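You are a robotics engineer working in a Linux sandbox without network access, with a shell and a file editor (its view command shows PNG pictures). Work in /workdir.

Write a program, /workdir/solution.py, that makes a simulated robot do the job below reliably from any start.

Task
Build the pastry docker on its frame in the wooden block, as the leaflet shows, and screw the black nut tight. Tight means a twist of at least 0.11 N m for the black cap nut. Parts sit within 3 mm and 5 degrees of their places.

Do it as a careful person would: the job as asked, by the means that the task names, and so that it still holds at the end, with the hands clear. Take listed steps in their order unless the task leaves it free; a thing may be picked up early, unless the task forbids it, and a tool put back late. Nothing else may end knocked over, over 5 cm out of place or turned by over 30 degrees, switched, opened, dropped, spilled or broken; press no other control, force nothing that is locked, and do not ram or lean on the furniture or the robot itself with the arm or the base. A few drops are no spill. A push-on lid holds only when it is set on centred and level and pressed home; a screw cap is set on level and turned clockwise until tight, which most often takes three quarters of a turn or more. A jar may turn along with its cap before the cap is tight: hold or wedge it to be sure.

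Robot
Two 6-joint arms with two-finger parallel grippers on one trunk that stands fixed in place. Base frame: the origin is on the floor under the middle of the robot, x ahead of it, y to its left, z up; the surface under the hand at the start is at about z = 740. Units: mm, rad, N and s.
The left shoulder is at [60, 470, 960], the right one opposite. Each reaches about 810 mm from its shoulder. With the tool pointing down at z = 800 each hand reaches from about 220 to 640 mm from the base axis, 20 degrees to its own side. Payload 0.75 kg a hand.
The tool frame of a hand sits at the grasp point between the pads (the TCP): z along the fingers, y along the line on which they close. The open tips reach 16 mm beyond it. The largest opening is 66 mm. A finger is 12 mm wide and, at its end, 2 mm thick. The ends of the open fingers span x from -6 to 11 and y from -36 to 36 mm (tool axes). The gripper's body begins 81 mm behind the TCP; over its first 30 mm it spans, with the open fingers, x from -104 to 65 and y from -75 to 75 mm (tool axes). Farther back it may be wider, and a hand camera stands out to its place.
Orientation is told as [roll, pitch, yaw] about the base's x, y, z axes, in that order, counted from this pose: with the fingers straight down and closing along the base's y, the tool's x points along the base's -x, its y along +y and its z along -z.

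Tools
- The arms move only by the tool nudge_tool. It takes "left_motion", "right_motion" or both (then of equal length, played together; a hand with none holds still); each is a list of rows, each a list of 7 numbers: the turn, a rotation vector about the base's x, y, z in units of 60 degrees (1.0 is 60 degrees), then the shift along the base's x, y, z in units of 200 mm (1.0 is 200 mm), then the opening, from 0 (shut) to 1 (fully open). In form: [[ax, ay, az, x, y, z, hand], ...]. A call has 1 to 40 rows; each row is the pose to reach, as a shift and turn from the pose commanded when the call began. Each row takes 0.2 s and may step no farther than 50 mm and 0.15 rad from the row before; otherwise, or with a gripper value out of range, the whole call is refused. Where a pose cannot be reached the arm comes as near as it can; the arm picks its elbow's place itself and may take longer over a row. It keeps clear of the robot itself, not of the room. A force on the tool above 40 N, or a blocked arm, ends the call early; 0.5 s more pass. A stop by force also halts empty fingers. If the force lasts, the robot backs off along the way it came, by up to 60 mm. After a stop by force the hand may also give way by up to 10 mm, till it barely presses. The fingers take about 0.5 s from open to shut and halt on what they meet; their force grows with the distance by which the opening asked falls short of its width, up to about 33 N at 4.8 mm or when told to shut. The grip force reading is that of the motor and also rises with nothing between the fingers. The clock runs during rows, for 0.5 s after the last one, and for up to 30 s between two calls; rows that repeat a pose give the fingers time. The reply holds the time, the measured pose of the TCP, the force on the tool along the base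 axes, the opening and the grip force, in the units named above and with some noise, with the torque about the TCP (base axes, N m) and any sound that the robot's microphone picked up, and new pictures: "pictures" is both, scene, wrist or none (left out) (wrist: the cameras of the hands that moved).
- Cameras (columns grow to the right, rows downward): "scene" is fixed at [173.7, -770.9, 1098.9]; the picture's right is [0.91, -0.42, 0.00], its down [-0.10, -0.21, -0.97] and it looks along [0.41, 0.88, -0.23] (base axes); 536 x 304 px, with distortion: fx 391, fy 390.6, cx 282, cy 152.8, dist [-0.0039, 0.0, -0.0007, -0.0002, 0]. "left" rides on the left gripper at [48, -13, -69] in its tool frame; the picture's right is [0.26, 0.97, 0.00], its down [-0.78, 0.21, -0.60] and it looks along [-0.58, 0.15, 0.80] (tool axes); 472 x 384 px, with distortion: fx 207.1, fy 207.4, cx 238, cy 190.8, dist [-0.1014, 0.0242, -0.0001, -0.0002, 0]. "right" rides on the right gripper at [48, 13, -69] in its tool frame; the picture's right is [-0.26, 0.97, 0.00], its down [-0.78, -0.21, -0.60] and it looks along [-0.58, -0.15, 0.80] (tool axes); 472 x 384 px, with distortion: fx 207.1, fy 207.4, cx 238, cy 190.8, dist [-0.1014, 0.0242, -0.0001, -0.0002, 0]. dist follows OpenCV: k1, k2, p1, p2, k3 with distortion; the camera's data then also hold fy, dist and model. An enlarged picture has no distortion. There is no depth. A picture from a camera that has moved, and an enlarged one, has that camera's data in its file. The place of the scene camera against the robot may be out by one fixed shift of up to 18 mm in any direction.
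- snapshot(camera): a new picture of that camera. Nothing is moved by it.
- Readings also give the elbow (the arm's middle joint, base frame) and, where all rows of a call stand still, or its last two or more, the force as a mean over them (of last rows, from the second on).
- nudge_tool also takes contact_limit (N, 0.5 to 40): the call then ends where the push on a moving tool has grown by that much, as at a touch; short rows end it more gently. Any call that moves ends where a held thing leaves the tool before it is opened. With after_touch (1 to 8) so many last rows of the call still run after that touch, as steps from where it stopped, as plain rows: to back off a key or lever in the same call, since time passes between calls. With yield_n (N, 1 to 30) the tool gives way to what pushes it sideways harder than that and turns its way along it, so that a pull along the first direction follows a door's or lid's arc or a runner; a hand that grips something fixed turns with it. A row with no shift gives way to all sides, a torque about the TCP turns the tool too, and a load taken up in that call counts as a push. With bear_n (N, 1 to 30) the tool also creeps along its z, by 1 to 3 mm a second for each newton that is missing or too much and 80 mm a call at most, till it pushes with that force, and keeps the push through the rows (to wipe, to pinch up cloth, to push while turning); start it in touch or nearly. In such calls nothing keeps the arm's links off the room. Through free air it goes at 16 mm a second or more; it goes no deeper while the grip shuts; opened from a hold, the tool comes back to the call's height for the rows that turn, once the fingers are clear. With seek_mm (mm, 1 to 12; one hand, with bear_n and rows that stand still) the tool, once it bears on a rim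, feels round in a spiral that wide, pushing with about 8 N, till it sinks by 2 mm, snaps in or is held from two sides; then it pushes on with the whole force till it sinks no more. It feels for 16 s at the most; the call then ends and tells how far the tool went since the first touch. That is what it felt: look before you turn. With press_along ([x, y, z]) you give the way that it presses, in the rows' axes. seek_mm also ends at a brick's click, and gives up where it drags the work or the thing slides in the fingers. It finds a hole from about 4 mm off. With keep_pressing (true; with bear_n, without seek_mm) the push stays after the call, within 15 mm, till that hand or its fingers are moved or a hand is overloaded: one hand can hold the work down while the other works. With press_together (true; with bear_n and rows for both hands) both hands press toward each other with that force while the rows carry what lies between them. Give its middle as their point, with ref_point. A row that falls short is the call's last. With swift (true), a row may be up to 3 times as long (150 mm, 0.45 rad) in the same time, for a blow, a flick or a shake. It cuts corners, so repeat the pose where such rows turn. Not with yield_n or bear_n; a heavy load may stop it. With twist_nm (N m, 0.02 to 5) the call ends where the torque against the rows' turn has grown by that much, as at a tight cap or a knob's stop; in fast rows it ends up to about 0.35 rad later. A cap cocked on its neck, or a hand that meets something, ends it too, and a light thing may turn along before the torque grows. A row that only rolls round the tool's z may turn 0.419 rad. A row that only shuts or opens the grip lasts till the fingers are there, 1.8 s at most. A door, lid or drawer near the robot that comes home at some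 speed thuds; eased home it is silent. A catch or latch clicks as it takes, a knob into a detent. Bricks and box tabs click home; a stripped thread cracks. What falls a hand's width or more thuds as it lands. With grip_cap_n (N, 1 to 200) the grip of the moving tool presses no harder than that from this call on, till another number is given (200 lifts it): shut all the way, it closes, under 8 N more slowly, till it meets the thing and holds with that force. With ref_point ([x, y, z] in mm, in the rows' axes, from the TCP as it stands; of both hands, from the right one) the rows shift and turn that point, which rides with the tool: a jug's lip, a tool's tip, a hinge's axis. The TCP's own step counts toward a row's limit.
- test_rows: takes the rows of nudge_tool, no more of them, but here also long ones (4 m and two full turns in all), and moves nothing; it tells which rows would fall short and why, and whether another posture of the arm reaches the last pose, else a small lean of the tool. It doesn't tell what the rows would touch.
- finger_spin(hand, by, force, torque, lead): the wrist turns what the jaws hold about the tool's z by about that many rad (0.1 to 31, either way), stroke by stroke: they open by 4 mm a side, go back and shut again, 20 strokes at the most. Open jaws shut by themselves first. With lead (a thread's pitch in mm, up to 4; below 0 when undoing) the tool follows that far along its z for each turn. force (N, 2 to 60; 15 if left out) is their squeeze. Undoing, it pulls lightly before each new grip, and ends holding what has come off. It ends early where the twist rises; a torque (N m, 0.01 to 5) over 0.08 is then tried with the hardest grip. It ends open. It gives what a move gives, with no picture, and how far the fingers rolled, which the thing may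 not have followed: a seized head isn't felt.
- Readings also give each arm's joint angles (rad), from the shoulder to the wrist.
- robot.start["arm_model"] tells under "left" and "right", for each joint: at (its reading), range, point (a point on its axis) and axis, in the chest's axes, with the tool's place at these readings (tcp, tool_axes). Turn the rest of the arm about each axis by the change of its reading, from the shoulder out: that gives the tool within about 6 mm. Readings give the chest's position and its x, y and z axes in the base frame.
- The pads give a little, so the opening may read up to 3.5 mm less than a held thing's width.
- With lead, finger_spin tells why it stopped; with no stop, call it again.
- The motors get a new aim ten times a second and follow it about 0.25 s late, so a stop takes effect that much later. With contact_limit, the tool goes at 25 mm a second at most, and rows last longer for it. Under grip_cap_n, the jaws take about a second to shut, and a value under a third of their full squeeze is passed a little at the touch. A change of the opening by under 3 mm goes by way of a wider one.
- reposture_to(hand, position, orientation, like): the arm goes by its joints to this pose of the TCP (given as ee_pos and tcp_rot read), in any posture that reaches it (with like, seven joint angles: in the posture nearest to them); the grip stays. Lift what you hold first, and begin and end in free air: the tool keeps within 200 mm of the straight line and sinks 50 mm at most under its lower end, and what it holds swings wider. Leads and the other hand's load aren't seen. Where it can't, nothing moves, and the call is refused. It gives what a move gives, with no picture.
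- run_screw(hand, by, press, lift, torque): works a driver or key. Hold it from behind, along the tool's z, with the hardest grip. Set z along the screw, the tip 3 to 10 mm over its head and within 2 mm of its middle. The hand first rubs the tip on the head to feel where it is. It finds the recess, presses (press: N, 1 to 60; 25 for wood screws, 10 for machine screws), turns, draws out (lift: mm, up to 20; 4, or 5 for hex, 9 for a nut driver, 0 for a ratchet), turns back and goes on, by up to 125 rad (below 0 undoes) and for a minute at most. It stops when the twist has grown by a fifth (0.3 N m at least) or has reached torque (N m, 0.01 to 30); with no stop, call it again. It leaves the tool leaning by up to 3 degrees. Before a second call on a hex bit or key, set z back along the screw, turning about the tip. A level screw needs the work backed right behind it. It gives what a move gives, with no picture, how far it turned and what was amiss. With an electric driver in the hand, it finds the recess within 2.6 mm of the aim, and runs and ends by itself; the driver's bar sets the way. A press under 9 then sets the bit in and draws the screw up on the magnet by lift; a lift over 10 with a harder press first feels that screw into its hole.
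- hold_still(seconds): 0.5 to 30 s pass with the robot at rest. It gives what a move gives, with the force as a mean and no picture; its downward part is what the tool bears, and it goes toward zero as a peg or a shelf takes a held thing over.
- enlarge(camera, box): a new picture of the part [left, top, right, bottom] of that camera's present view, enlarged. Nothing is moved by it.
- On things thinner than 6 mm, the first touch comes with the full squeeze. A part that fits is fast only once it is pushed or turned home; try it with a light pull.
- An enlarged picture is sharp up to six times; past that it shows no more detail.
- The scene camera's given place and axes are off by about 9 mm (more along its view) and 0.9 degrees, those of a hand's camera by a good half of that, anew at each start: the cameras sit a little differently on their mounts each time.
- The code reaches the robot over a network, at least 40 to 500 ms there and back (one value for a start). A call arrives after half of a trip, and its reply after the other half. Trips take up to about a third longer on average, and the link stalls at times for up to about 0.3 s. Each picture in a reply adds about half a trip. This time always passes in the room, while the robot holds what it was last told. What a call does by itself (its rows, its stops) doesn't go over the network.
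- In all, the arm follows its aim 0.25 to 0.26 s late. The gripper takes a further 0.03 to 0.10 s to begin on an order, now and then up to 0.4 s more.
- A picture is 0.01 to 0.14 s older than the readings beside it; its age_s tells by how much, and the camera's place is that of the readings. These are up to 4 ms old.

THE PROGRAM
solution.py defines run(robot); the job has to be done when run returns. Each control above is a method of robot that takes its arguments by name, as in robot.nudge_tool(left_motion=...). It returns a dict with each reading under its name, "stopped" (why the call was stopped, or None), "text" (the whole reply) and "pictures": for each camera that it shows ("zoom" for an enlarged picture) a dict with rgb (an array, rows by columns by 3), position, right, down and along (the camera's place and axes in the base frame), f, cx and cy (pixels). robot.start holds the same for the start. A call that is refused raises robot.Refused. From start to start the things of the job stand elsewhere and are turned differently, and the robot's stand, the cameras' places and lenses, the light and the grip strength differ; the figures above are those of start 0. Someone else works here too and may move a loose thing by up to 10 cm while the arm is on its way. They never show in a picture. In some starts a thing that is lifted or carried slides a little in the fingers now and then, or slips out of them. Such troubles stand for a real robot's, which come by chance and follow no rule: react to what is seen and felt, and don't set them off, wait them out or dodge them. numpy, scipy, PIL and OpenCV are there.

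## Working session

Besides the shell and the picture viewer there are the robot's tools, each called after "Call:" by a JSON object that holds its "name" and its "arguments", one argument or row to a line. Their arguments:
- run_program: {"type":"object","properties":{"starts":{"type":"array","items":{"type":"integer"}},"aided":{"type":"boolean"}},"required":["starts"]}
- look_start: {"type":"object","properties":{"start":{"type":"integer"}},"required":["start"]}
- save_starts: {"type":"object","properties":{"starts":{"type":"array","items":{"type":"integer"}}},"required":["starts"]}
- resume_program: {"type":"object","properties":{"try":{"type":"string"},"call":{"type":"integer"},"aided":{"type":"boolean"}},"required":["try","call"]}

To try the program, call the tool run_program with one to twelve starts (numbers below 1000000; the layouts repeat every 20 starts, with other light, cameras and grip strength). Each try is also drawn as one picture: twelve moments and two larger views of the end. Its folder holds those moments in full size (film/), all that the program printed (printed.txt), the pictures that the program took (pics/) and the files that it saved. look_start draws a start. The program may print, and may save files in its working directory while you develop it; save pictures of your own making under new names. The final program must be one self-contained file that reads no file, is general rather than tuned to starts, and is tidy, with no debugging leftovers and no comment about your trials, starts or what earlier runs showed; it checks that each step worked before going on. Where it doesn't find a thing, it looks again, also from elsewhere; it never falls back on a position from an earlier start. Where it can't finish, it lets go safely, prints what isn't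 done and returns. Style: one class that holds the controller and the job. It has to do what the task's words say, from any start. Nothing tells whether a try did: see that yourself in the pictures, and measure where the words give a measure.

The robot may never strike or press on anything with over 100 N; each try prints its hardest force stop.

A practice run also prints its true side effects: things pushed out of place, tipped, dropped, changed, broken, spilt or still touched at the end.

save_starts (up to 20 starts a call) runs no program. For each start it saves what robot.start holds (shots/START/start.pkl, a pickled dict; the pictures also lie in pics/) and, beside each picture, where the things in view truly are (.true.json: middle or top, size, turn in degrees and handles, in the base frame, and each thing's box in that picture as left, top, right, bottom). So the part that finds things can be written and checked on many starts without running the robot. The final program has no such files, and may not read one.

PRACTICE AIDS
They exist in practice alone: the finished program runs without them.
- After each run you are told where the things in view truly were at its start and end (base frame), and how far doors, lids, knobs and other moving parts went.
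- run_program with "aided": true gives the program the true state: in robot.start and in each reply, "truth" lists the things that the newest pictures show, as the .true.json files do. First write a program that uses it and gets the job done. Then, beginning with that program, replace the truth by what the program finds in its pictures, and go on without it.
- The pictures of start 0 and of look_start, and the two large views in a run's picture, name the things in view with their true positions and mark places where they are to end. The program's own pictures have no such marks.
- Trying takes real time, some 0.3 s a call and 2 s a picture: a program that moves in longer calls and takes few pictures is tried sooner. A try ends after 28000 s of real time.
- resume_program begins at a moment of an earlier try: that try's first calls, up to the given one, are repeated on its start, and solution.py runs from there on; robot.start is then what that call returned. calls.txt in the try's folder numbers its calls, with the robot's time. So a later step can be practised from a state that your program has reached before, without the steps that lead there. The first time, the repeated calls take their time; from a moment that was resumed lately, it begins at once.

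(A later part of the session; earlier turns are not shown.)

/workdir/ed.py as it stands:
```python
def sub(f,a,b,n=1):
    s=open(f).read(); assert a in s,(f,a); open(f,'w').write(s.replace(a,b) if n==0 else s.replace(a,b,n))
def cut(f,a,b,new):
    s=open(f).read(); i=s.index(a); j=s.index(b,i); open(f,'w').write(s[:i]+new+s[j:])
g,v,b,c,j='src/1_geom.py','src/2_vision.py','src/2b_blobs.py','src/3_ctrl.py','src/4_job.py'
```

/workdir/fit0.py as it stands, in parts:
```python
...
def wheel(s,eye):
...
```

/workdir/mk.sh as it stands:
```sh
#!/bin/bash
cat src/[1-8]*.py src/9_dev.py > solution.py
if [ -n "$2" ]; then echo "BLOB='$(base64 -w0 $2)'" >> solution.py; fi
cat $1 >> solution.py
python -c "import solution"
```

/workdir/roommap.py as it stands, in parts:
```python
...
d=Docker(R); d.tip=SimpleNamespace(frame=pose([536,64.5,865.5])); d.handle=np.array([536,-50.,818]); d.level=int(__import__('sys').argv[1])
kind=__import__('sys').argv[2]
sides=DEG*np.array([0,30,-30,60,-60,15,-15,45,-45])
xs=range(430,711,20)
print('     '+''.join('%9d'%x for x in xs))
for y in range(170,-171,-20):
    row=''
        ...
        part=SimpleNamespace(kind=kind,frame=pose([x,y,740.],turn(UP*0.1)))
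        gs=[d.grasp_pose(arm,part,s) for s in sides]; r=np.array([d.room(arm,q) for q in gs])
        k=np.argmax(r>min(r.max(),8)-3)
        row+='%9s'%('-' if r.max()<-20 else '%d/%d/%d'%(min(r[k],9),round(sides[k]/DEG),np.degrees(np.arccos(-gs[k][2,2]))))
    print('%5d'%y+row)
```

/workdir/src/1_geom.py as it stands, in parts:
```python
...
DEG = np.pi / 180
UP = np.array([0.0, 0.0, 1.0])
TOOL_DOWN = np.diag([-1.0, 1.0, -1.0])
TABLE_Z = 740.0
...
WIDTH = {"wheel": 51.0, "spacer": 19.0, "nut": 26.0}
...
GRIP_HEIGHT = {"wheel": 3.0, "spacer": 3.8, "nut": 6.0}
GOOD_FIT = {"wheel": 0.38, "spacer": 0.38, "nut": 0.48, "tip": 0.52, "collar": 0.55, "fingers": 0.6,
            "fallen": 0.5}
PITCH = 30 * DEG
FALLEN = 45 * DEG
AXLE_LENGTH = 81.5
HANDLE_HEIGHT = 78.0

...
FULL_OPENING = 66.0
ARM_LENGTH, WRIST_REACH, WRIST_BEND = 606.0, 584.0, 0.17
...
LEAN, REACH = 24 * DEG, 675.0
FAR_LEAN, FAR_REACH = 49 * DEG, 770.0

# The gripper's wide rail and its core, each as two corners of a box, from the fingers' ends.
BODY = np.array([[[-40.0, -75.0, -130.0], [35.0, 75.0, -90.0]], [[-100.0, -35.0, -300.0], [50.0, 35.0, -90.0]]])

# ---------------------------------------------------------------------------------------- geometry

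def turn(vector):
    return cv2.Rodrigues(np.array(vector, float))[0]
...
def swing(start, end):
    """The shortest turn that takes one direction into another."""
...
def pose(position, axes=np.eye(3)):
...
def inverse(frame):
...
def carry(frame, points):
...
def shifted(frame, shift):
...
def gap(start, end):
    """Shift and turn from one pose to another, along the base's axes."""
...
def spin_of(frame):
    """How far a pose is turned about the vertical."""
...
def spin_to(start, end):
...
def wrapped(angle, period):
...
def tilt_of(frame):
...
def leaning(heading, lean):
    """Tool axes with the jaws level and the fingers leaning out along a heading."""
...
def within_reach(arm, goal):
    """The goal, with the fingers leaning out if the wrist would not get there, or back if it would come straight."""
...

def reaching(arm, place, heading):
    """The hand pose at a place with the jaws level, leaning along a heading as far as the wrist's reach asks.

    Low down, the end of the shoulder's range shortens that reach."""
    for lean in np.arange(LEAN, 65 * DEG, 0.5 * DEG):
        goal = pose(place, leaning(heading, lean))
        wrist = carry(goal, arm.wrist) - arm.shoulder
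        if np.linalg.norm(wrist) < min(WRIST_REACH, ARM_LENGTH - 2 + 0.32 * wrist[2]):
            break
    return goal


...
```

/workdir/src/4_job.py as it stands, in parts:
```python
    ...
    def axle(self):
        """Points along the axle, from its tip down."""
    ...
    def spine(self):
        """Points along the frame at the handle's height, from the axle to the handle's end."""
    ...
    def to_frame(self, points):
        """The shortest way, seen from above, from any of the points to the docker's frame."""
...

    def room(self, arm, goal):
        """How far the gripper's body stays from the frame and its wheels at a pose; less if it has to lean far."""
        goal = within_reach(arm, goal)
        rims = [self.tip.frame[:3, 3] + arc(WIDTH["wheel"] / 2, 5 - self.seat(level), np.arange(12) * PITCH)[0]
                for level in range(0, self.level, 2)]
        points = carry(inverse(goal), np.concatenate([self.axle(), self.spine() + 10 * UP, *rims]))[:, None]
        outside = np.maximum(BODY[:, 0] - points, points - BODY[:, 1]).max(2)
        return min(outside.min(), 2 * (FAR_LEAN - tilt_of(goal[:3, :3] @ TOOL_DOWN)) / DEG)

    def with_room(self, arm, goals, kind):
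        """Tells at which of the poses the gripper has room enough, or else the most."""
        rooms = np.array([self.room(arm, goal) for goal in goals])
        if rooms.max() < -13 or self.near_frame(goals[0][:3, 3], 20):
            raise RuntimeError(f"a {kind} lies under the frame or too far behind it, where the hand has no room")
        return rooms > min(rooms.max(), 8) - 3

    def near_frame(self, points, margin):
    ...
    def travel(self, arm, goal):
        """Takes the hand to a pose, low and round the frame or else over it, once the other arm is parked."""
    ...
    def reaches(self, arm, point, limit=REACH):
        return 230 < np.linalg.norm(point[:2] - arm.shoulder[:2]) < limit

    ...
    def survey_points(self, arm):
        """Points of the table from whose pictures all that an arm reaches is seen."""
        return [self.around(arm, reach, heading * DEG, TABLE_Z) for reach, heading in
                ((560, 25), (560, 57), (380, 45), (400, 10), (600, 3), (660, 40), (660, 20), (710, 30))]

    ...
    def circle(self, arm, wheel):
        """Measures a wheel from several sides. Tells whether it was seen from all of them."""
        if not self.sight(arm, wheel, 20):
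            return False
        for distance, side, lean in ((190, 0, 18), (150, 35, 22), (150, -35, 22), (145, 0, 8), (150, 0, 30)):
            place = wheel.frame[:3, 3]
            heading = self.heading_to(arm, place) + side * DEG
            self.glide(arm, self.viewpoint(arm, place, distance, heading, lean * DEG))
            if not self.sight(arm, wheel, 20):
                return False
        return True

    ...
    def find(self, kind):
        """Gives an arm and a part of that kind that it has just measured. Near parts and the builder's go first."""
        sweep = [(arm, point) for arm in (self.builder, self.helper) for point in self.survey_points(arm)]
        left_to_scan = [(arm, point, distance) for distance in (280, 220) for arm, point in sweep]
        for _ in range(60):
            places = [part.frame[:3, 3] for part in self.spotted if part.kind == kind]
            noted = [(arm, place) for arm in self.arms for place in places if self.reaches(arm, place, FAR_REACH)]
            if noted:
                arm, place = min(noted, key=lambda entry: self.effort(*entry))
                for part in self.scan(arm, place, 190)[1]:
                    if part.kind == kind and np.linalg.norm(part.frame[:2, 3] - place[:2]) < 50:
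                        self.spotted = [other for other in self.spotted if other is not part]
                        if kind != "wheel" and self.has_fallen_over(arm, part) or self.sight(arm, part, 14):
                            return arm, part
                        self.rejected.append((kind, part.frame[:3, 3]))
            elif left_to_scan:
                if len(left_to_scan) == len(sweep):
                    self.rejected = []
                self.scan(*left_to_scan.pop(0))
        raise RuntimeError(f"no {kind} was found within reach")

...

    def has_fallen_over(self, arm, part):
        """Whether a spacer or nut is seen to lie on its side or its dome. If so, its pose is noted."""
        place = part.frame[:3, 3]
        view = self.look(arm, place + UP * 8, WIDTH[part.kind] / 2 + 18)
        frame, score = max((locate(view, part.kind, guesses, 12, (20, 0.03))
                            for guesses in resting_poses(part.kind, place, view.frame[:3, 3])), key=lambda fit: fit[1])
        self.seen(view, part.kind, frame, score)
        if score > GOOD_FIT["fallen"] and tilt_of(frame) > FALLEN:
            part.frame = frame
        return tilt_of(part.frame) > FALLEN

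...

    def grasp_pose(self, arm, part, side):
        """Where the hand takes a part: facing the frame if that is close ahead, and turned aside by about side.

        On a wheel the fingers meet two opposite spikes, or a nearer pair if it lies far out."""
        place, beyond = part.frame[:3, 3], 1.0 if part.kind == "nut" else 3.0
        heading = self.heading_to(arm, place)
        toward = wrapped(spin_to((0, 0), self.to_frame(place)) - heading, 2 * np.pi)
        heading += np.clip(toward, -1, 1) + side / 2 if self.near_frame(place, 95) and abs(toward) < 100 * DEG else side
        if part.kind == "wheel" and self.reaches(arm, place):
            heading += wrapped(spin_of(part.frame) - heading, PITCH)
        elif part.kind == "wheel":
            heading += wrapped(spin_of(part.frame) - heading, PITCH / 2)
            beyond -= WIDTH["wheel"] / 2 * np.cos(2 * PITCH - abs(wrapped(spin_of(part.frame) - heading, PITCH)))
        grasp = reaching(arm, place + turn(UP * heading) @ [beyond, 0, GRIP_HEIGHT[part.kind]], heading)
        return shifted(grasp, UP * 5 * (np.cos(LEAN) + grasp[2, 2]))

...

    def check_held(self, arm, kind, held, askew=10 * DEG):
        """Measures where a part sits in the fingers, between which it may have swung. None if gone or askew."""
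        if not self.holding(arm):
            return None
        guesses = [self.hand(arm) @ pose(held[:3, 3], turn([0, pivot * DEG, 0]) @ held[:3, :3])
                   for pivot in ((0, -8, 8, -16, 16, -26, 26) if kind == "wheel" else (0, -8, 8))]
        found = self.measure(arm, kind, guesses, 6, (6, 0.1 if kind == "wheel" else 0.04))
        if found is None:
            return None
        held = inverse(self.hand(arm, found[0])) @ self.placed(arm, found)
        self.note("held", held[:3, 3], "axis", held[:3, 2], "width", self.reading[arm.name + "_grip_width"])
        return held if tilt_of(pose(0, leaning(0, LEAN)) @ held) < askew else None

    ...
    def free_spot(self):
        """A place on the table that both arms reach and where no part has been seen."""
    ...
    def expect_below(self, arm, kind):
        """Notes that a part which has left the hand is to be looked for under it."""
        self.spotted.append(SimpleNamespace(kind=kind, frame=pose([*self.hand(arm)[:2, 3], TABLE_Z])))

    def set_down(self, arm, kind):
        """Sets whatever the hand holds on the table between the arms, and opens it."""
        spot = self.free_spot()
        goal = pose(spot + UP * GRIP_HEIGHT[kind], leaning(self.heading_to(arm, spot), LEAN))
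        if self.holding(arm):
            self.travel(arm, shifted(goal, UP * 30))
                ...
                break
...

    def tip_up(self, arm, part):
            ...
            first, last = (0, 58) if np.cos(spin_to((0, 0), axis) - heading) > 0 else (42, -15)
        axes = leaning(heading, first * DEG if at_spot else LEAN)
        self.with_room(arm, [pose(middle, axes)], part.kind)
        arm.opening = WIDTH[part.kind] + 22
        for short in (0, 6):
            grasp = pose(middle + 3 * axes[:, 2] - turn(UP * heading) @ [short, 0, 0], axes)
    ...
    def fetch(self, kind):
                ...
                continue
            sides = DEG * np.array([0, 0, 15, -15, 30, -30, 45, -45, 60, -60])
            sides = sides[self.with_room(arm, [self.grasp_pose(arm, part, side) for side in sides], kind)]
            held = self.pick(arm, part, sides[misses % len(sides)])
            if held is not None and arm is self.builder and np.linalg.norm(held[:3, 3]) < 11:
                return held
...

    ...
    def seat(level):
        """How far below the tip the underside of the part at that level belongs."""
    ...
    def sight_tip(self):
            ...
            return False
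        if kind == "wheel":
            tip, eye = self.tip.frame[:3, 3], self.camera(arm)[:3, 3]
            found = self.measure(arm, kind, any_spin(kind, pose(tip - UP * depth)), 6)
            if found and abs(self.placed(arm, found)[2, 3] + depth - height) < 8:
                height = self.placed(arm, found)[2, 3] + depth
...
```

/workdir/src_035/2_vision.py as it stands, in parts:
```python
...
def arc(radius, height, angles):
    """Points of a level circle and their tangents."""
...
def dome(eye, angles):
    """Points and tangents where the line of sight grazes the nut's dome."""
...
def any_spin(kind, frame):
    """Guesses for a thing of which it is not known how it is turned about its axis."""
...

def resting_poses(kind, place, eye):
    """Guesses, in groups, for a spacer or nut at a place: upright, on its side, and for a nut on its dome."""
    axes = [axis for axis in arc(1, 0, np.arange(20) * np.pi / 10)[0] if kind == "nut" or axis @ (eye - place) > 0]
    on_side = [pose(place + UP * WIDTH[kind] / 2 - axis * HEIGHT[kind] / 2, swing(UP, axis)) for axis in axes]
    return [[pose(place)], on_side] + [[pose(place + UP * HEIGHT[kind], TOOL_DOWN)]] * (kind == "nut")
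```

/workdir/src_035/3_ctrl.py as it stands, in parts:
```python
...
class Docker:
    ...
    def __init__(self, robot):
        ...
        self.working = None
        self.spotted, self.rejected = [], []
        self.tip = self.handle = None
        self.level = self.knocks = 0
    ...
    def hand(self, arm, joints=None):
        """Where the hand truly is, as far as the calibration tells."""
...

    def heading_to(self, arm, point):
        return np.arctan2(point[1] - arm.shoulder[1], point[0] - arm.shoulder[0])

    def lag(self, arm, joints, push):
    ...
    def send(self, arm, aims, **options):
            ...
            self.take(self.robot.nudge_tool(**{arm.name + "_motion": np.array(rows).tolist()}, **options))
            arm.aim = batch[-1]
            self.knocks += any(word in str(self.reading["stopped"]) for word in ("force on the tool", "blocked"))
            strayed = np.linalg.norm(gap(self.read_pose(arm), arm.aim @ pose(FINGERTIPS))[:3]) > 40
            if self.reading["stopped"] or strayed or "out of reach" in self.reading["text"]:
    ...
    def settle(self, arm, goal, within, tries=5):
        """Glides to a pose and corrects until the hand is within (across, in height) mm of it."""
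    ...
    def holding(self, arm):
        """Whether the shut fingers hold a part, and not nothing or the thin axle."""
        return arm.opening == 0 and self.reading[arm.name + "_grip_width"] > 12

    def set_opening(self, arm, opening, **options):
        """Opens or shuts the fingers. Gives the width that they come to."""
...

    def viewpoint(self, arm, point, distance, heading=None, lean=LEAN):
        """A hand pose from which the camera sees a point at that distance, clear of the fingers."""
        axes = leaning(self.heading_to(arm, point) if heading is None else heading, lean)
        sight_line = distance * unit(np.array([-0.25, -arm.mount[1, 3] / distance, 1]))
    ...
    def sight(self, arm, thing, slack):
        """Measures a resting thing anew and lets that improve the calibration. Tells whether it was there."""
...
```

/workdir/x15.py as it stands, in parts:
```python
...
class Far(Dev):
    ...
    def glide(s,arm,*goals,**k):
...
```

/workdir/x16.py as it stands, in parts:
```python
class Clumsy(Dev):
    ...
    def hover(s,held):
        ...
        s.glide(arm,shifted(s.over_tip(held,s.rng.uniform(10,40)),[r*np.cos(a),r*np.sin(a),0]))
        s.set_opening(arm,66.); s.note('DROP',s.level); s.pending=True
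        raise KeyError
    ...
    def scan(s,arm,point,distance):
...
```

```bash
cd /workdir; python - <<'E'
from ed import *
cut(g,"# The gripper's wide rail","\n\n# ------",'''# The front and top of the robot's stand. Close to it the fingers lean the other way, to keep the hand off it.
STAND_X, STAND_TOP, STAND_LEAN = 170.0, 835.0, -20 * DEG

# The gripper's wide rail, its core and its open fingers, each as two corners of a box, from the fingers' ends.
BODY = np.array([[[-40, -75, -130], [35, 75, -90]], [[-100, -35, -300], [50, 35, -90]],
                 [[-14, -45, -40], [10, 45, -10]]])
''')
sub(g,"HANDLE_HEIGHT = 78.0","HANDLE_HEIGHT, BLOCK_HEIGHT = 78.0, 28.0")
cut(g,"def reaching(","    for lean in",'''def by_stand(place):
    return place[0] < STAND_X + 130


def usual_lean(place):
    return STAND_LEAN if by_stand(place) else LEAN


def reaching(arm, place, heading, least_lean):
    """The hand pose at a place with the jaws level, leaning out along a heading as far as the wrist's reach asks.

    Low down, the end of the shoulder's range shortens that reach."""
''')
sub(g,"np.arange(LEAN, 65 * DEG, 0.5 * DEG)","np.arange(least_lean, 65 * DEG, 0.5 * DEG)")
sub(c,'''    def heading_to(self, arm, point):
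        return np.arctan2(point[1] - arm.shoulder[1], point[0] - arm.shoulder[0])''','''    def heading_to(self, arm, point):
        """The fingers' usual heading at a point: away from the shoulder, or square to the stand."""
        return 0.0 if by_stand(point) else spin_to(arm.shoulder, point)''')
sub(c,'''heading=None, lean=LEAN):''','''side=0.0, lean=None):''')
sub(c,'''leaning(self.heading_to(arm, point) if heading is None else heading, lean)''','''leaning(self.heading_to(arm, point) + side, usual_lean(point) if lean is None else lean)''')
sub(j,'''            place = wheel.frame[:3, 3]
            heading = self.heading_to(arm, place) + side * DEG
            self.glide(arm, self.viewpoint(arm, place, distance, heading, lean * DEG))''','''            self.glide(arm, self.viewpoint(arm, wheel.frame[:3, 3], distance, side * DEG, lean * DEG))''')
sub(c,'_grip_width"] > 12','_grip_width"] > 7')
sub(c,"        self.spotted, self.rejected = [], []\n","        self.spotted, self.rejected, self.astray = [], [], False\n")
sub(c,"            arm.aim = batch[-1]\n","            arm.aim = batch[-1]\n            self.astray |= arm.opening == 0 and not self.holding(arm)\n")
sub(j,"return 230 < np.linalg.norm(point[:2] - arm.shoulder[:2]) < limit","""limit = min(limit, WRIST_REACH - 50) if by_stand(point) else limit
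        return point[0] > STAND_X - 10 and np.linalg.norm(point[:2] - arm.shoulder[:2]) < limit""")
sub(j,"(660, 20), (710, 30))]","(660, 20), (710, 30),\n                 (420, 65), (200, 20))]")
cut(j,"    def room(","    def with_room",'''    def obstacles(self, place):
        """Points on the frame, its wheels and its block, and on the robot's stand beside a place."""
        tip = self.tip.frame[:3, 3]
        rims = [tip + arc(WIDTH["wheel"] / 2, 5 - self.seat(level), np.arange(12) * PITCH)[0]
                for level in range(0, self.level, 2)]
        block = pose([*tip[:2], TABLE_Z + BLOCK_HEIGHT], turn(UP * spin_to(tip, self.handle)))
        stand = np.mgrid[0:1, -100:101:15, -70:1:35].reshape(3, -1).T + [STAND_X, place[1], STAND_TOP]
        return np.concatenate([self.axle(), self.spine() + 10 * UP, *rims, stand,
                               carry(block, np.mgrid[-40:171:14, -50:51:10, 0:1].reshape(3, -1).T)])

    def room(self, arm, goal):
        """How far the gripper stays from all obstacles at a pose; less if it has to lean far."""
        goal = within_reach(arm, goal)
        points = carry(inverse(goal), self.obstacles(goal[:3, 3]))[:, None]
        outside = np.maximum(BODY[:, 0] - points, points - BODY[:, 1]).max(2)
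        return min(outside.min(), 2 * (FAR_LEAN - tilt_of(goal[:3, :3] @ TOOL_DOWN)) / DEG)

''')
sub(j,'''        for _ in range(60):
''','''        if self.astray:
            self.scan(self.working or self.builder, self.free_spot(), 280)
            self.astray = False
        for _ in range(60):
''')
sub(j,'''                        if kind != "wheel" and self.has_fallen_over(arm, part) or self.sight(arm, part, 14):
''','''                        if kind != "wheel" and self.lies_askew(arm, part) or self.sight(arm, part, 14) \\
                                or kind == "wheel" and self.lies_askew(arm, part):
''')
sub(j,'''    def has_fallen_over(self, arm, part):
        """Whether a spacer or nut is seen to lie on its side or its dome. If so, its pose is noted."""''','''    def lies_askew(self, arm, part):
        """Whether a part is seen to lie on its side or its dome, or a wheel to lean. If so, its pose is noted."""''')
sub(j,'''        if score > GOOD_FIT["fallen"] and tilt_of(frame) > FALLEN:
            part.frame = frame
        return tilt_of(part.frame) > FALLEN''','''        askew = score > GOOD_FIT["fallen"] and (part.kind == "wheel" or tilt_of(frame) > FALLEN)
        if askew:
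            part.frame = frame
        return askew''')
sub(j,"guesses, 12, (20, 0.03))",'guesses, 12, (20, 0.15 if part.kind == "wheel" else 0.03))')
f=v if 'def resting_poses' in open(v).read() else b
cut(f,"def resting_poses","    axes = [",'''def resting_poses(kind, place, eye):
    """Guesses, in groups, for a part at a place: upright or a wheel leaning, on its side, a nut on its dome."""
''')
sub(f,'''    return [[pose(place)], on_side]''','''    if kind == "wheel":
        aslant = [pose(place + UP * 7, turn(20 * DEG * axis)) for axis in arc(1, 0, np.arange(8) * np.pi / 4)[0]]
        return [[guess for frame in group for guess in any_spin(kind, frame)[::2]] for group in (aslant, on_side)]
    return [[pose(place)], on_side]''')
cut(j,"    def grasp_pose","    def check_held",'''    def grasp_heading(self, arm, part):
        """The fingers' heading for a part: along its slope if it leans, else facing the frame if that is near."""
        place, heading = part.frame[:3, 3], self.heading_to(arm, part.frame[:3, 3])
        if tilt_of(part.frame) > 6 * DEG:
            return heading + np.clip(wrapped(spin_to((0, 0), part.frame[:3, 2]) - heading, np.pi), -1, 1)
        if self.near_frame(place, 95):
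            return heading + np.clip(wrapped(spin_to((0, 0), self.to_frame(place)) - heading, 2 * np.pi), -1, 1)
        return heading

    def grasp_pose(self, arm, part, heading, narrow):
        """Where the hand takes a part, with its fingers about along a heading.

        On a wheel they meet two opposite spikes, or a nearer pair for a narrow grip, which needs less room and reach."""
        lean = usual_lean(part.frame[:3, 3])
        beyond = (1.0 if part.kind == "nut" else 3.0) * lean / LEAN
        if part.kind == "wheel":
            heading += wrapped(spin_of(part.frame) - heading, PITCH / 2 if narrow else PITCH)
        if narrow:
            beyond -= WIDTH["wheel"] / 2 * np.cos(2 * PITCH - abs(wrapped(spin_of(part.frame) - heading, PITCH)))
        offset = swing(UP, part.frame[:3, 2]) @ turn(UP * heading) @ [beyond, 0, GRIP_HEIGHT[part.kind]]
        grasp = reaching(arm, part.frame[:3, 3] + offset, heading, lean)
        return shifted(grasp, UP * 5 * (np.cos(LEAN) + grasp[2, 2]))

    def pick(self, arm, part, heading, narrow):
        """Grips a part and lifts it. Gives its pose in the hand, or None."""
        arm.opening = min(FULL_OPENING, WIDTH[part.kind] + 22)
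        grasp = self.grasp_pose(arm, part, heading, narrow)
        self.travel(arm, shifted(grasp, UP * 40))
        self.glide(arm, shifted(grasp, UP * (20 if narrow else 7)))
        if not self.sight(arm, part, 5):
            return None
        grasp = self.grasp_pose(arm, part, heading, narrow)
        if narrow:
            arm.opening = 12 + np.sqrt(WIDTH["wheel"] ** 2 - 4 * (np.hypot(*gap(grasp, part.frame)[:2]) + 3) ** 2)
        self.settle(arm, grasp, (1.6, 1.2), 4)
        if np.abs(gap(self.hand(arm), grasp)[:3]).max() > 3.5:
            return None
        held = inverse(self.hand(arm)) @ part.frame
        held[1, 3] = 0
        self.set_opening(arm, 0)
        self.glide(arm, shifted(self.hand(arm), UP * 25), free=False)
        return self.check_held(arm, part.kind, held)

''')
sub(j,'''        self.spotted.append(SimpleNamespace(kind=kind, frame=pose([*self.hand(arm)[:2, 3], TABLE_Z])))''','''        place = np.array([*self.hand(arm)[:2, 3], TABLE_Z])
        self.spotted.append(SimpleNamespace(kind=kind, frame=pose(place)))
        self.rejected = [entry for entry in self.rejected if np.linalg.norm(entry[1] - place) > 80]''')
sub(j,'''        """Sets whatever the hand holds on the table between the arms, and opens it."""
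        spot = self.free_spot()
        goal = pose(spot + UP * GRIP_HEIGHT[kind], leaning(self.heading_to(arm, spot), LEAN))''','''        """Sets whatever the hand holds on the table between the arms, leaning as it does now, and opens it."""
        spot, lean = self.free_spot(), np.arcsin(-self.hand(arm)[2, 0])
        goal = reaching(arm, spot + UP * GRIP_HEIGHT[kind], self.heading_to(arm, spot), lean)''')
sub(j,'''        axes = leaning(heading, first * DEG if at_spot else LEAN)
        self.with_room(arm, [pose(middle, axes)], part.kind)
        arm.opening = WIDTH[part.kind] + 22
''','''        axes = leaning(heading, first * DEG)
        if not at_spot:
            headings = heading + np.array([0, 0.5, -0.5]) * np.pi
            goals = [reaching(arm, middle, heading, usual_lean(middle)) for heading in headings]
            best = self.with_room(arm, goals, part.kind).argmax()
            heading, axes = headings[best], goals[best][:3, :3]
        arm.opening = min(FULL_OPENING, WIDTH[part.kind] + 22)
''')
cut(j,"            sides = DEG * np.array([0, 0, 15","            if held is not None and arm",'''            narrow = kind == "wheel" and (misses % 3 == 2 or not self.reaches(arm, part.frame[:3, 3]))
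            headings = self.grasp_heading(arm, part) + DEG * np.array([0, 0, 15, -15, 30, -30, 45, -45, 60, -60])
            goals = [self.grasp_pose(arm, part, heading, narrow) for heading in headings]
            headings = headings[self.with_room(arm, goals, kind)]
            held = self.pick(arm, part, headings[misses % len(headings)], narrow)
''')
sub(j,"np.linalg.norm(held[:3, 3]) < 11","not narrow")
sub('x16.py',"s.pending=True","s.pending=s.astray=True")
s=open('roommap.py').read()
s=s.replace("sides=DEG*np.array([0,30,-30,60,-60,15,-15,45,-45])","sides=DEG*np.array([0,15,-15,30,-30,45,-45,60,-60])").replace("gs=[d.grasp_pose(arm,part,s) for s in sides]","h=d.grasp_heading(arm,part); gs=[d.grasp_pose(arm,part,h+s,kind=='wheel' and not d.reaches(arm,part.frame[:3,3])) for s in sides]").replace("round(sides[k]/DEG)","round((h+sides[k])/DEG)").replace("r.max()<-20","r.max()<-13").replace("np.degrees(np.arccos(-gs[k][2,2]))","np.degrees(np.arcsin(-gs[k][2,0]))").replace("range(430,711,20)","[200,250,310,460,500,540,580,615,640,665,690]").replace("range(170,-171,-20)","(400,170,135,110,90,70,50,0,-50,-90,-135)").replace("%9","%11").replace("'        #'","'          #'")
open('roommap.py','w').write(s)
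E
./mk.sh x16.py; grep -n "viewpoint(" src/*.py | cut -c1-140; python roommap.py 6 wheel
```

```text
src/3_ctrl.py:173:    def viewpoint(self, arm, point, distance, side=0.0, lean=None):
src/4_job.py:97:        goal = self.viewpoint(arm, point, distance)
src/4_job.py:126:            self.travel(arm, self.viewpoint(arm, point, 260))
src/4_job.py:143:            self.glide(arm, self.viewpoint(arm, wheel.frame[:3, 3], distance, side * DEG, lean * DEG))
src/4_job.py:171:        self.glide(arm, self.viewpoint(arm, place, 165))
             200        250        310        460        500        540        580        615        640        665        690
  400    9/0/-20    9/0/-20   9/-16/24   9/-10/24    9/-9/24    9/-8/24    9/-8/24    9/-7/24    9/-7/24    9/-7/24    9/-6/24
  170    9/0/-20    9/0/-20   9/-50/24   9/-37/24   9/-34/24   9/-32/24   9/-30/24   9/-28/24   9/-27/24   9/-26/24   9/-25/30
  135    9/0/-20    9/0/-20   9/-53/24   9/-40/24   8/-63/24   9/-92/24   9/-90/24   9/-76/37   6/-30/25   9/-29/28   9/-28/35
  110    9/0/-20    9/0/-20   9/-55/24   9/-31/24          #          #          #  2/-135/64   7/-62/34   9/-46/31   5/-30/40
   90    9/0/-20    9/0/-20   9/-57/24   9/-19/24          #          #          #  0/-137/64  -1/-48/32   9/-47/40   9/-46/42
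   70    9/0/-20    9/0/-20   9/-58/24    9/-4/24          #          #          #  9/-153/64  -1/-65/43   7/-48/44   1/-32/46
   50    9/0/-20    9/0/-20   9/-59/24    9/-1/24          #          #          #  9/-154/64  -7/-66/52  -6/-50/52 -12/-34/56
    0    9/0/-20    9/0/-20   9/-62/24     9/2/24          #          #          #  9/-158/64          -          -          -
  -50    9/0/-20    9/0/-20    9/59/24     9/4/24          #          #          #   9/154/64   -3/66/47    0/50/45  -11/34/64
  -90    9/0/-20    9/0/-20    9/57/24    9/-1/24          #          #          #   9/152/64   -2/63/37    9/47/37    9/31/43
 -135    9/0/-20    9/0/-20    9/53/24    9/20/24    9/53/24    9/92/24    9/90/26   9/148/64    8/30/26    9/29/28    9/28/34
```

```bash
cd /workdir && ls && wc -l src/*.py && cat mk.sh && cat fin.py
```

```text
__pycache__
an1.py
an2.py
an3.py
an4.py
an5.py
an6.py
base.py
dev.py
e1.py
e2.py
e3.py
e4.py
ed.py
fin.py
final_022.py
final_027.py
final_029.py
final_035.py
fit0.py
g.py
kin.py
l.txt
lay.py
m.png
mk.sh
mont.py
pics
roommap.py
runs
shots
solution.py
spot1.py
src
src_021
src_035
start0
t1.py
t10.py
t11.py
t12.py
t13.py
t14.py
t15.py
t16.py
t17.py
t18.py
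t19.py
t2.py
t20.py
t21.py
t22.py
t23.py
t24.py
t25.py
t26.py
t27.py
t28.py
t29.py
t3.py
t30.py
t31.sh
t32.py
t4.py
t5.py
t6.py
t7.py
t8.py
t9.py
v
x1.py
x10.py
x11.py
x12.py
x13.py
x14.py
x15.py
x16.py
x2.py
x3.py
x4.py
x5.py
x6.py
x7.py
x8.py
x9.py
  190 src/1_geom.py
  217 src/2_vision.py
   62 src/2b_blobs.py
  236 src/3_ctrl.py
  651 src/4_job.py
   55 src/9_dev.py
 1411 total
#!/bin/bash
cat src/[1-8]*.py src/9_dev.py > solution.py
if [ -n "$2" ]; then echo "BLOB='$(base64 -w0 $2)'" >> solution.py; fi
cat $1 >> solution.py
python -c "import solution"
import glob,re,ast
src=''.join(open(f).read() for f in sorted(glob.glob('src/[1-8]*.py')))
src=src.replace('''    def note(self, *words):
        pass

    def seen(self, view, kind, frame, score):
        pass

''','')
src=re.sub(r'(?m)^ *self\.(note|seen)\(.*\n','',src)
src=src.rstrip('\n')+'\n\n\ndef run(robot):\n    Docker(robot).run()\n'
open('solution.py','w').write(src)
tree=ast.parse(src)
names=[n.name for n in ast.walk(tree) if isinstance(n,ast.FunctionDef)]
names+=[t.id for n in tree.body if isinstance(n,ast.Assign) for T in n.targets for t in ast.walk(T) if isinstance(t,ast.Name)]
print('unused',[n for n in names if len(re.findall(r'\b%s\b'%n,src))<2])
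print('long',[(i+1,len(l)) for i,l in enumerate(src.split('\n')) if len(l)>120])
print(len(src.split('\n')),'lines')
```

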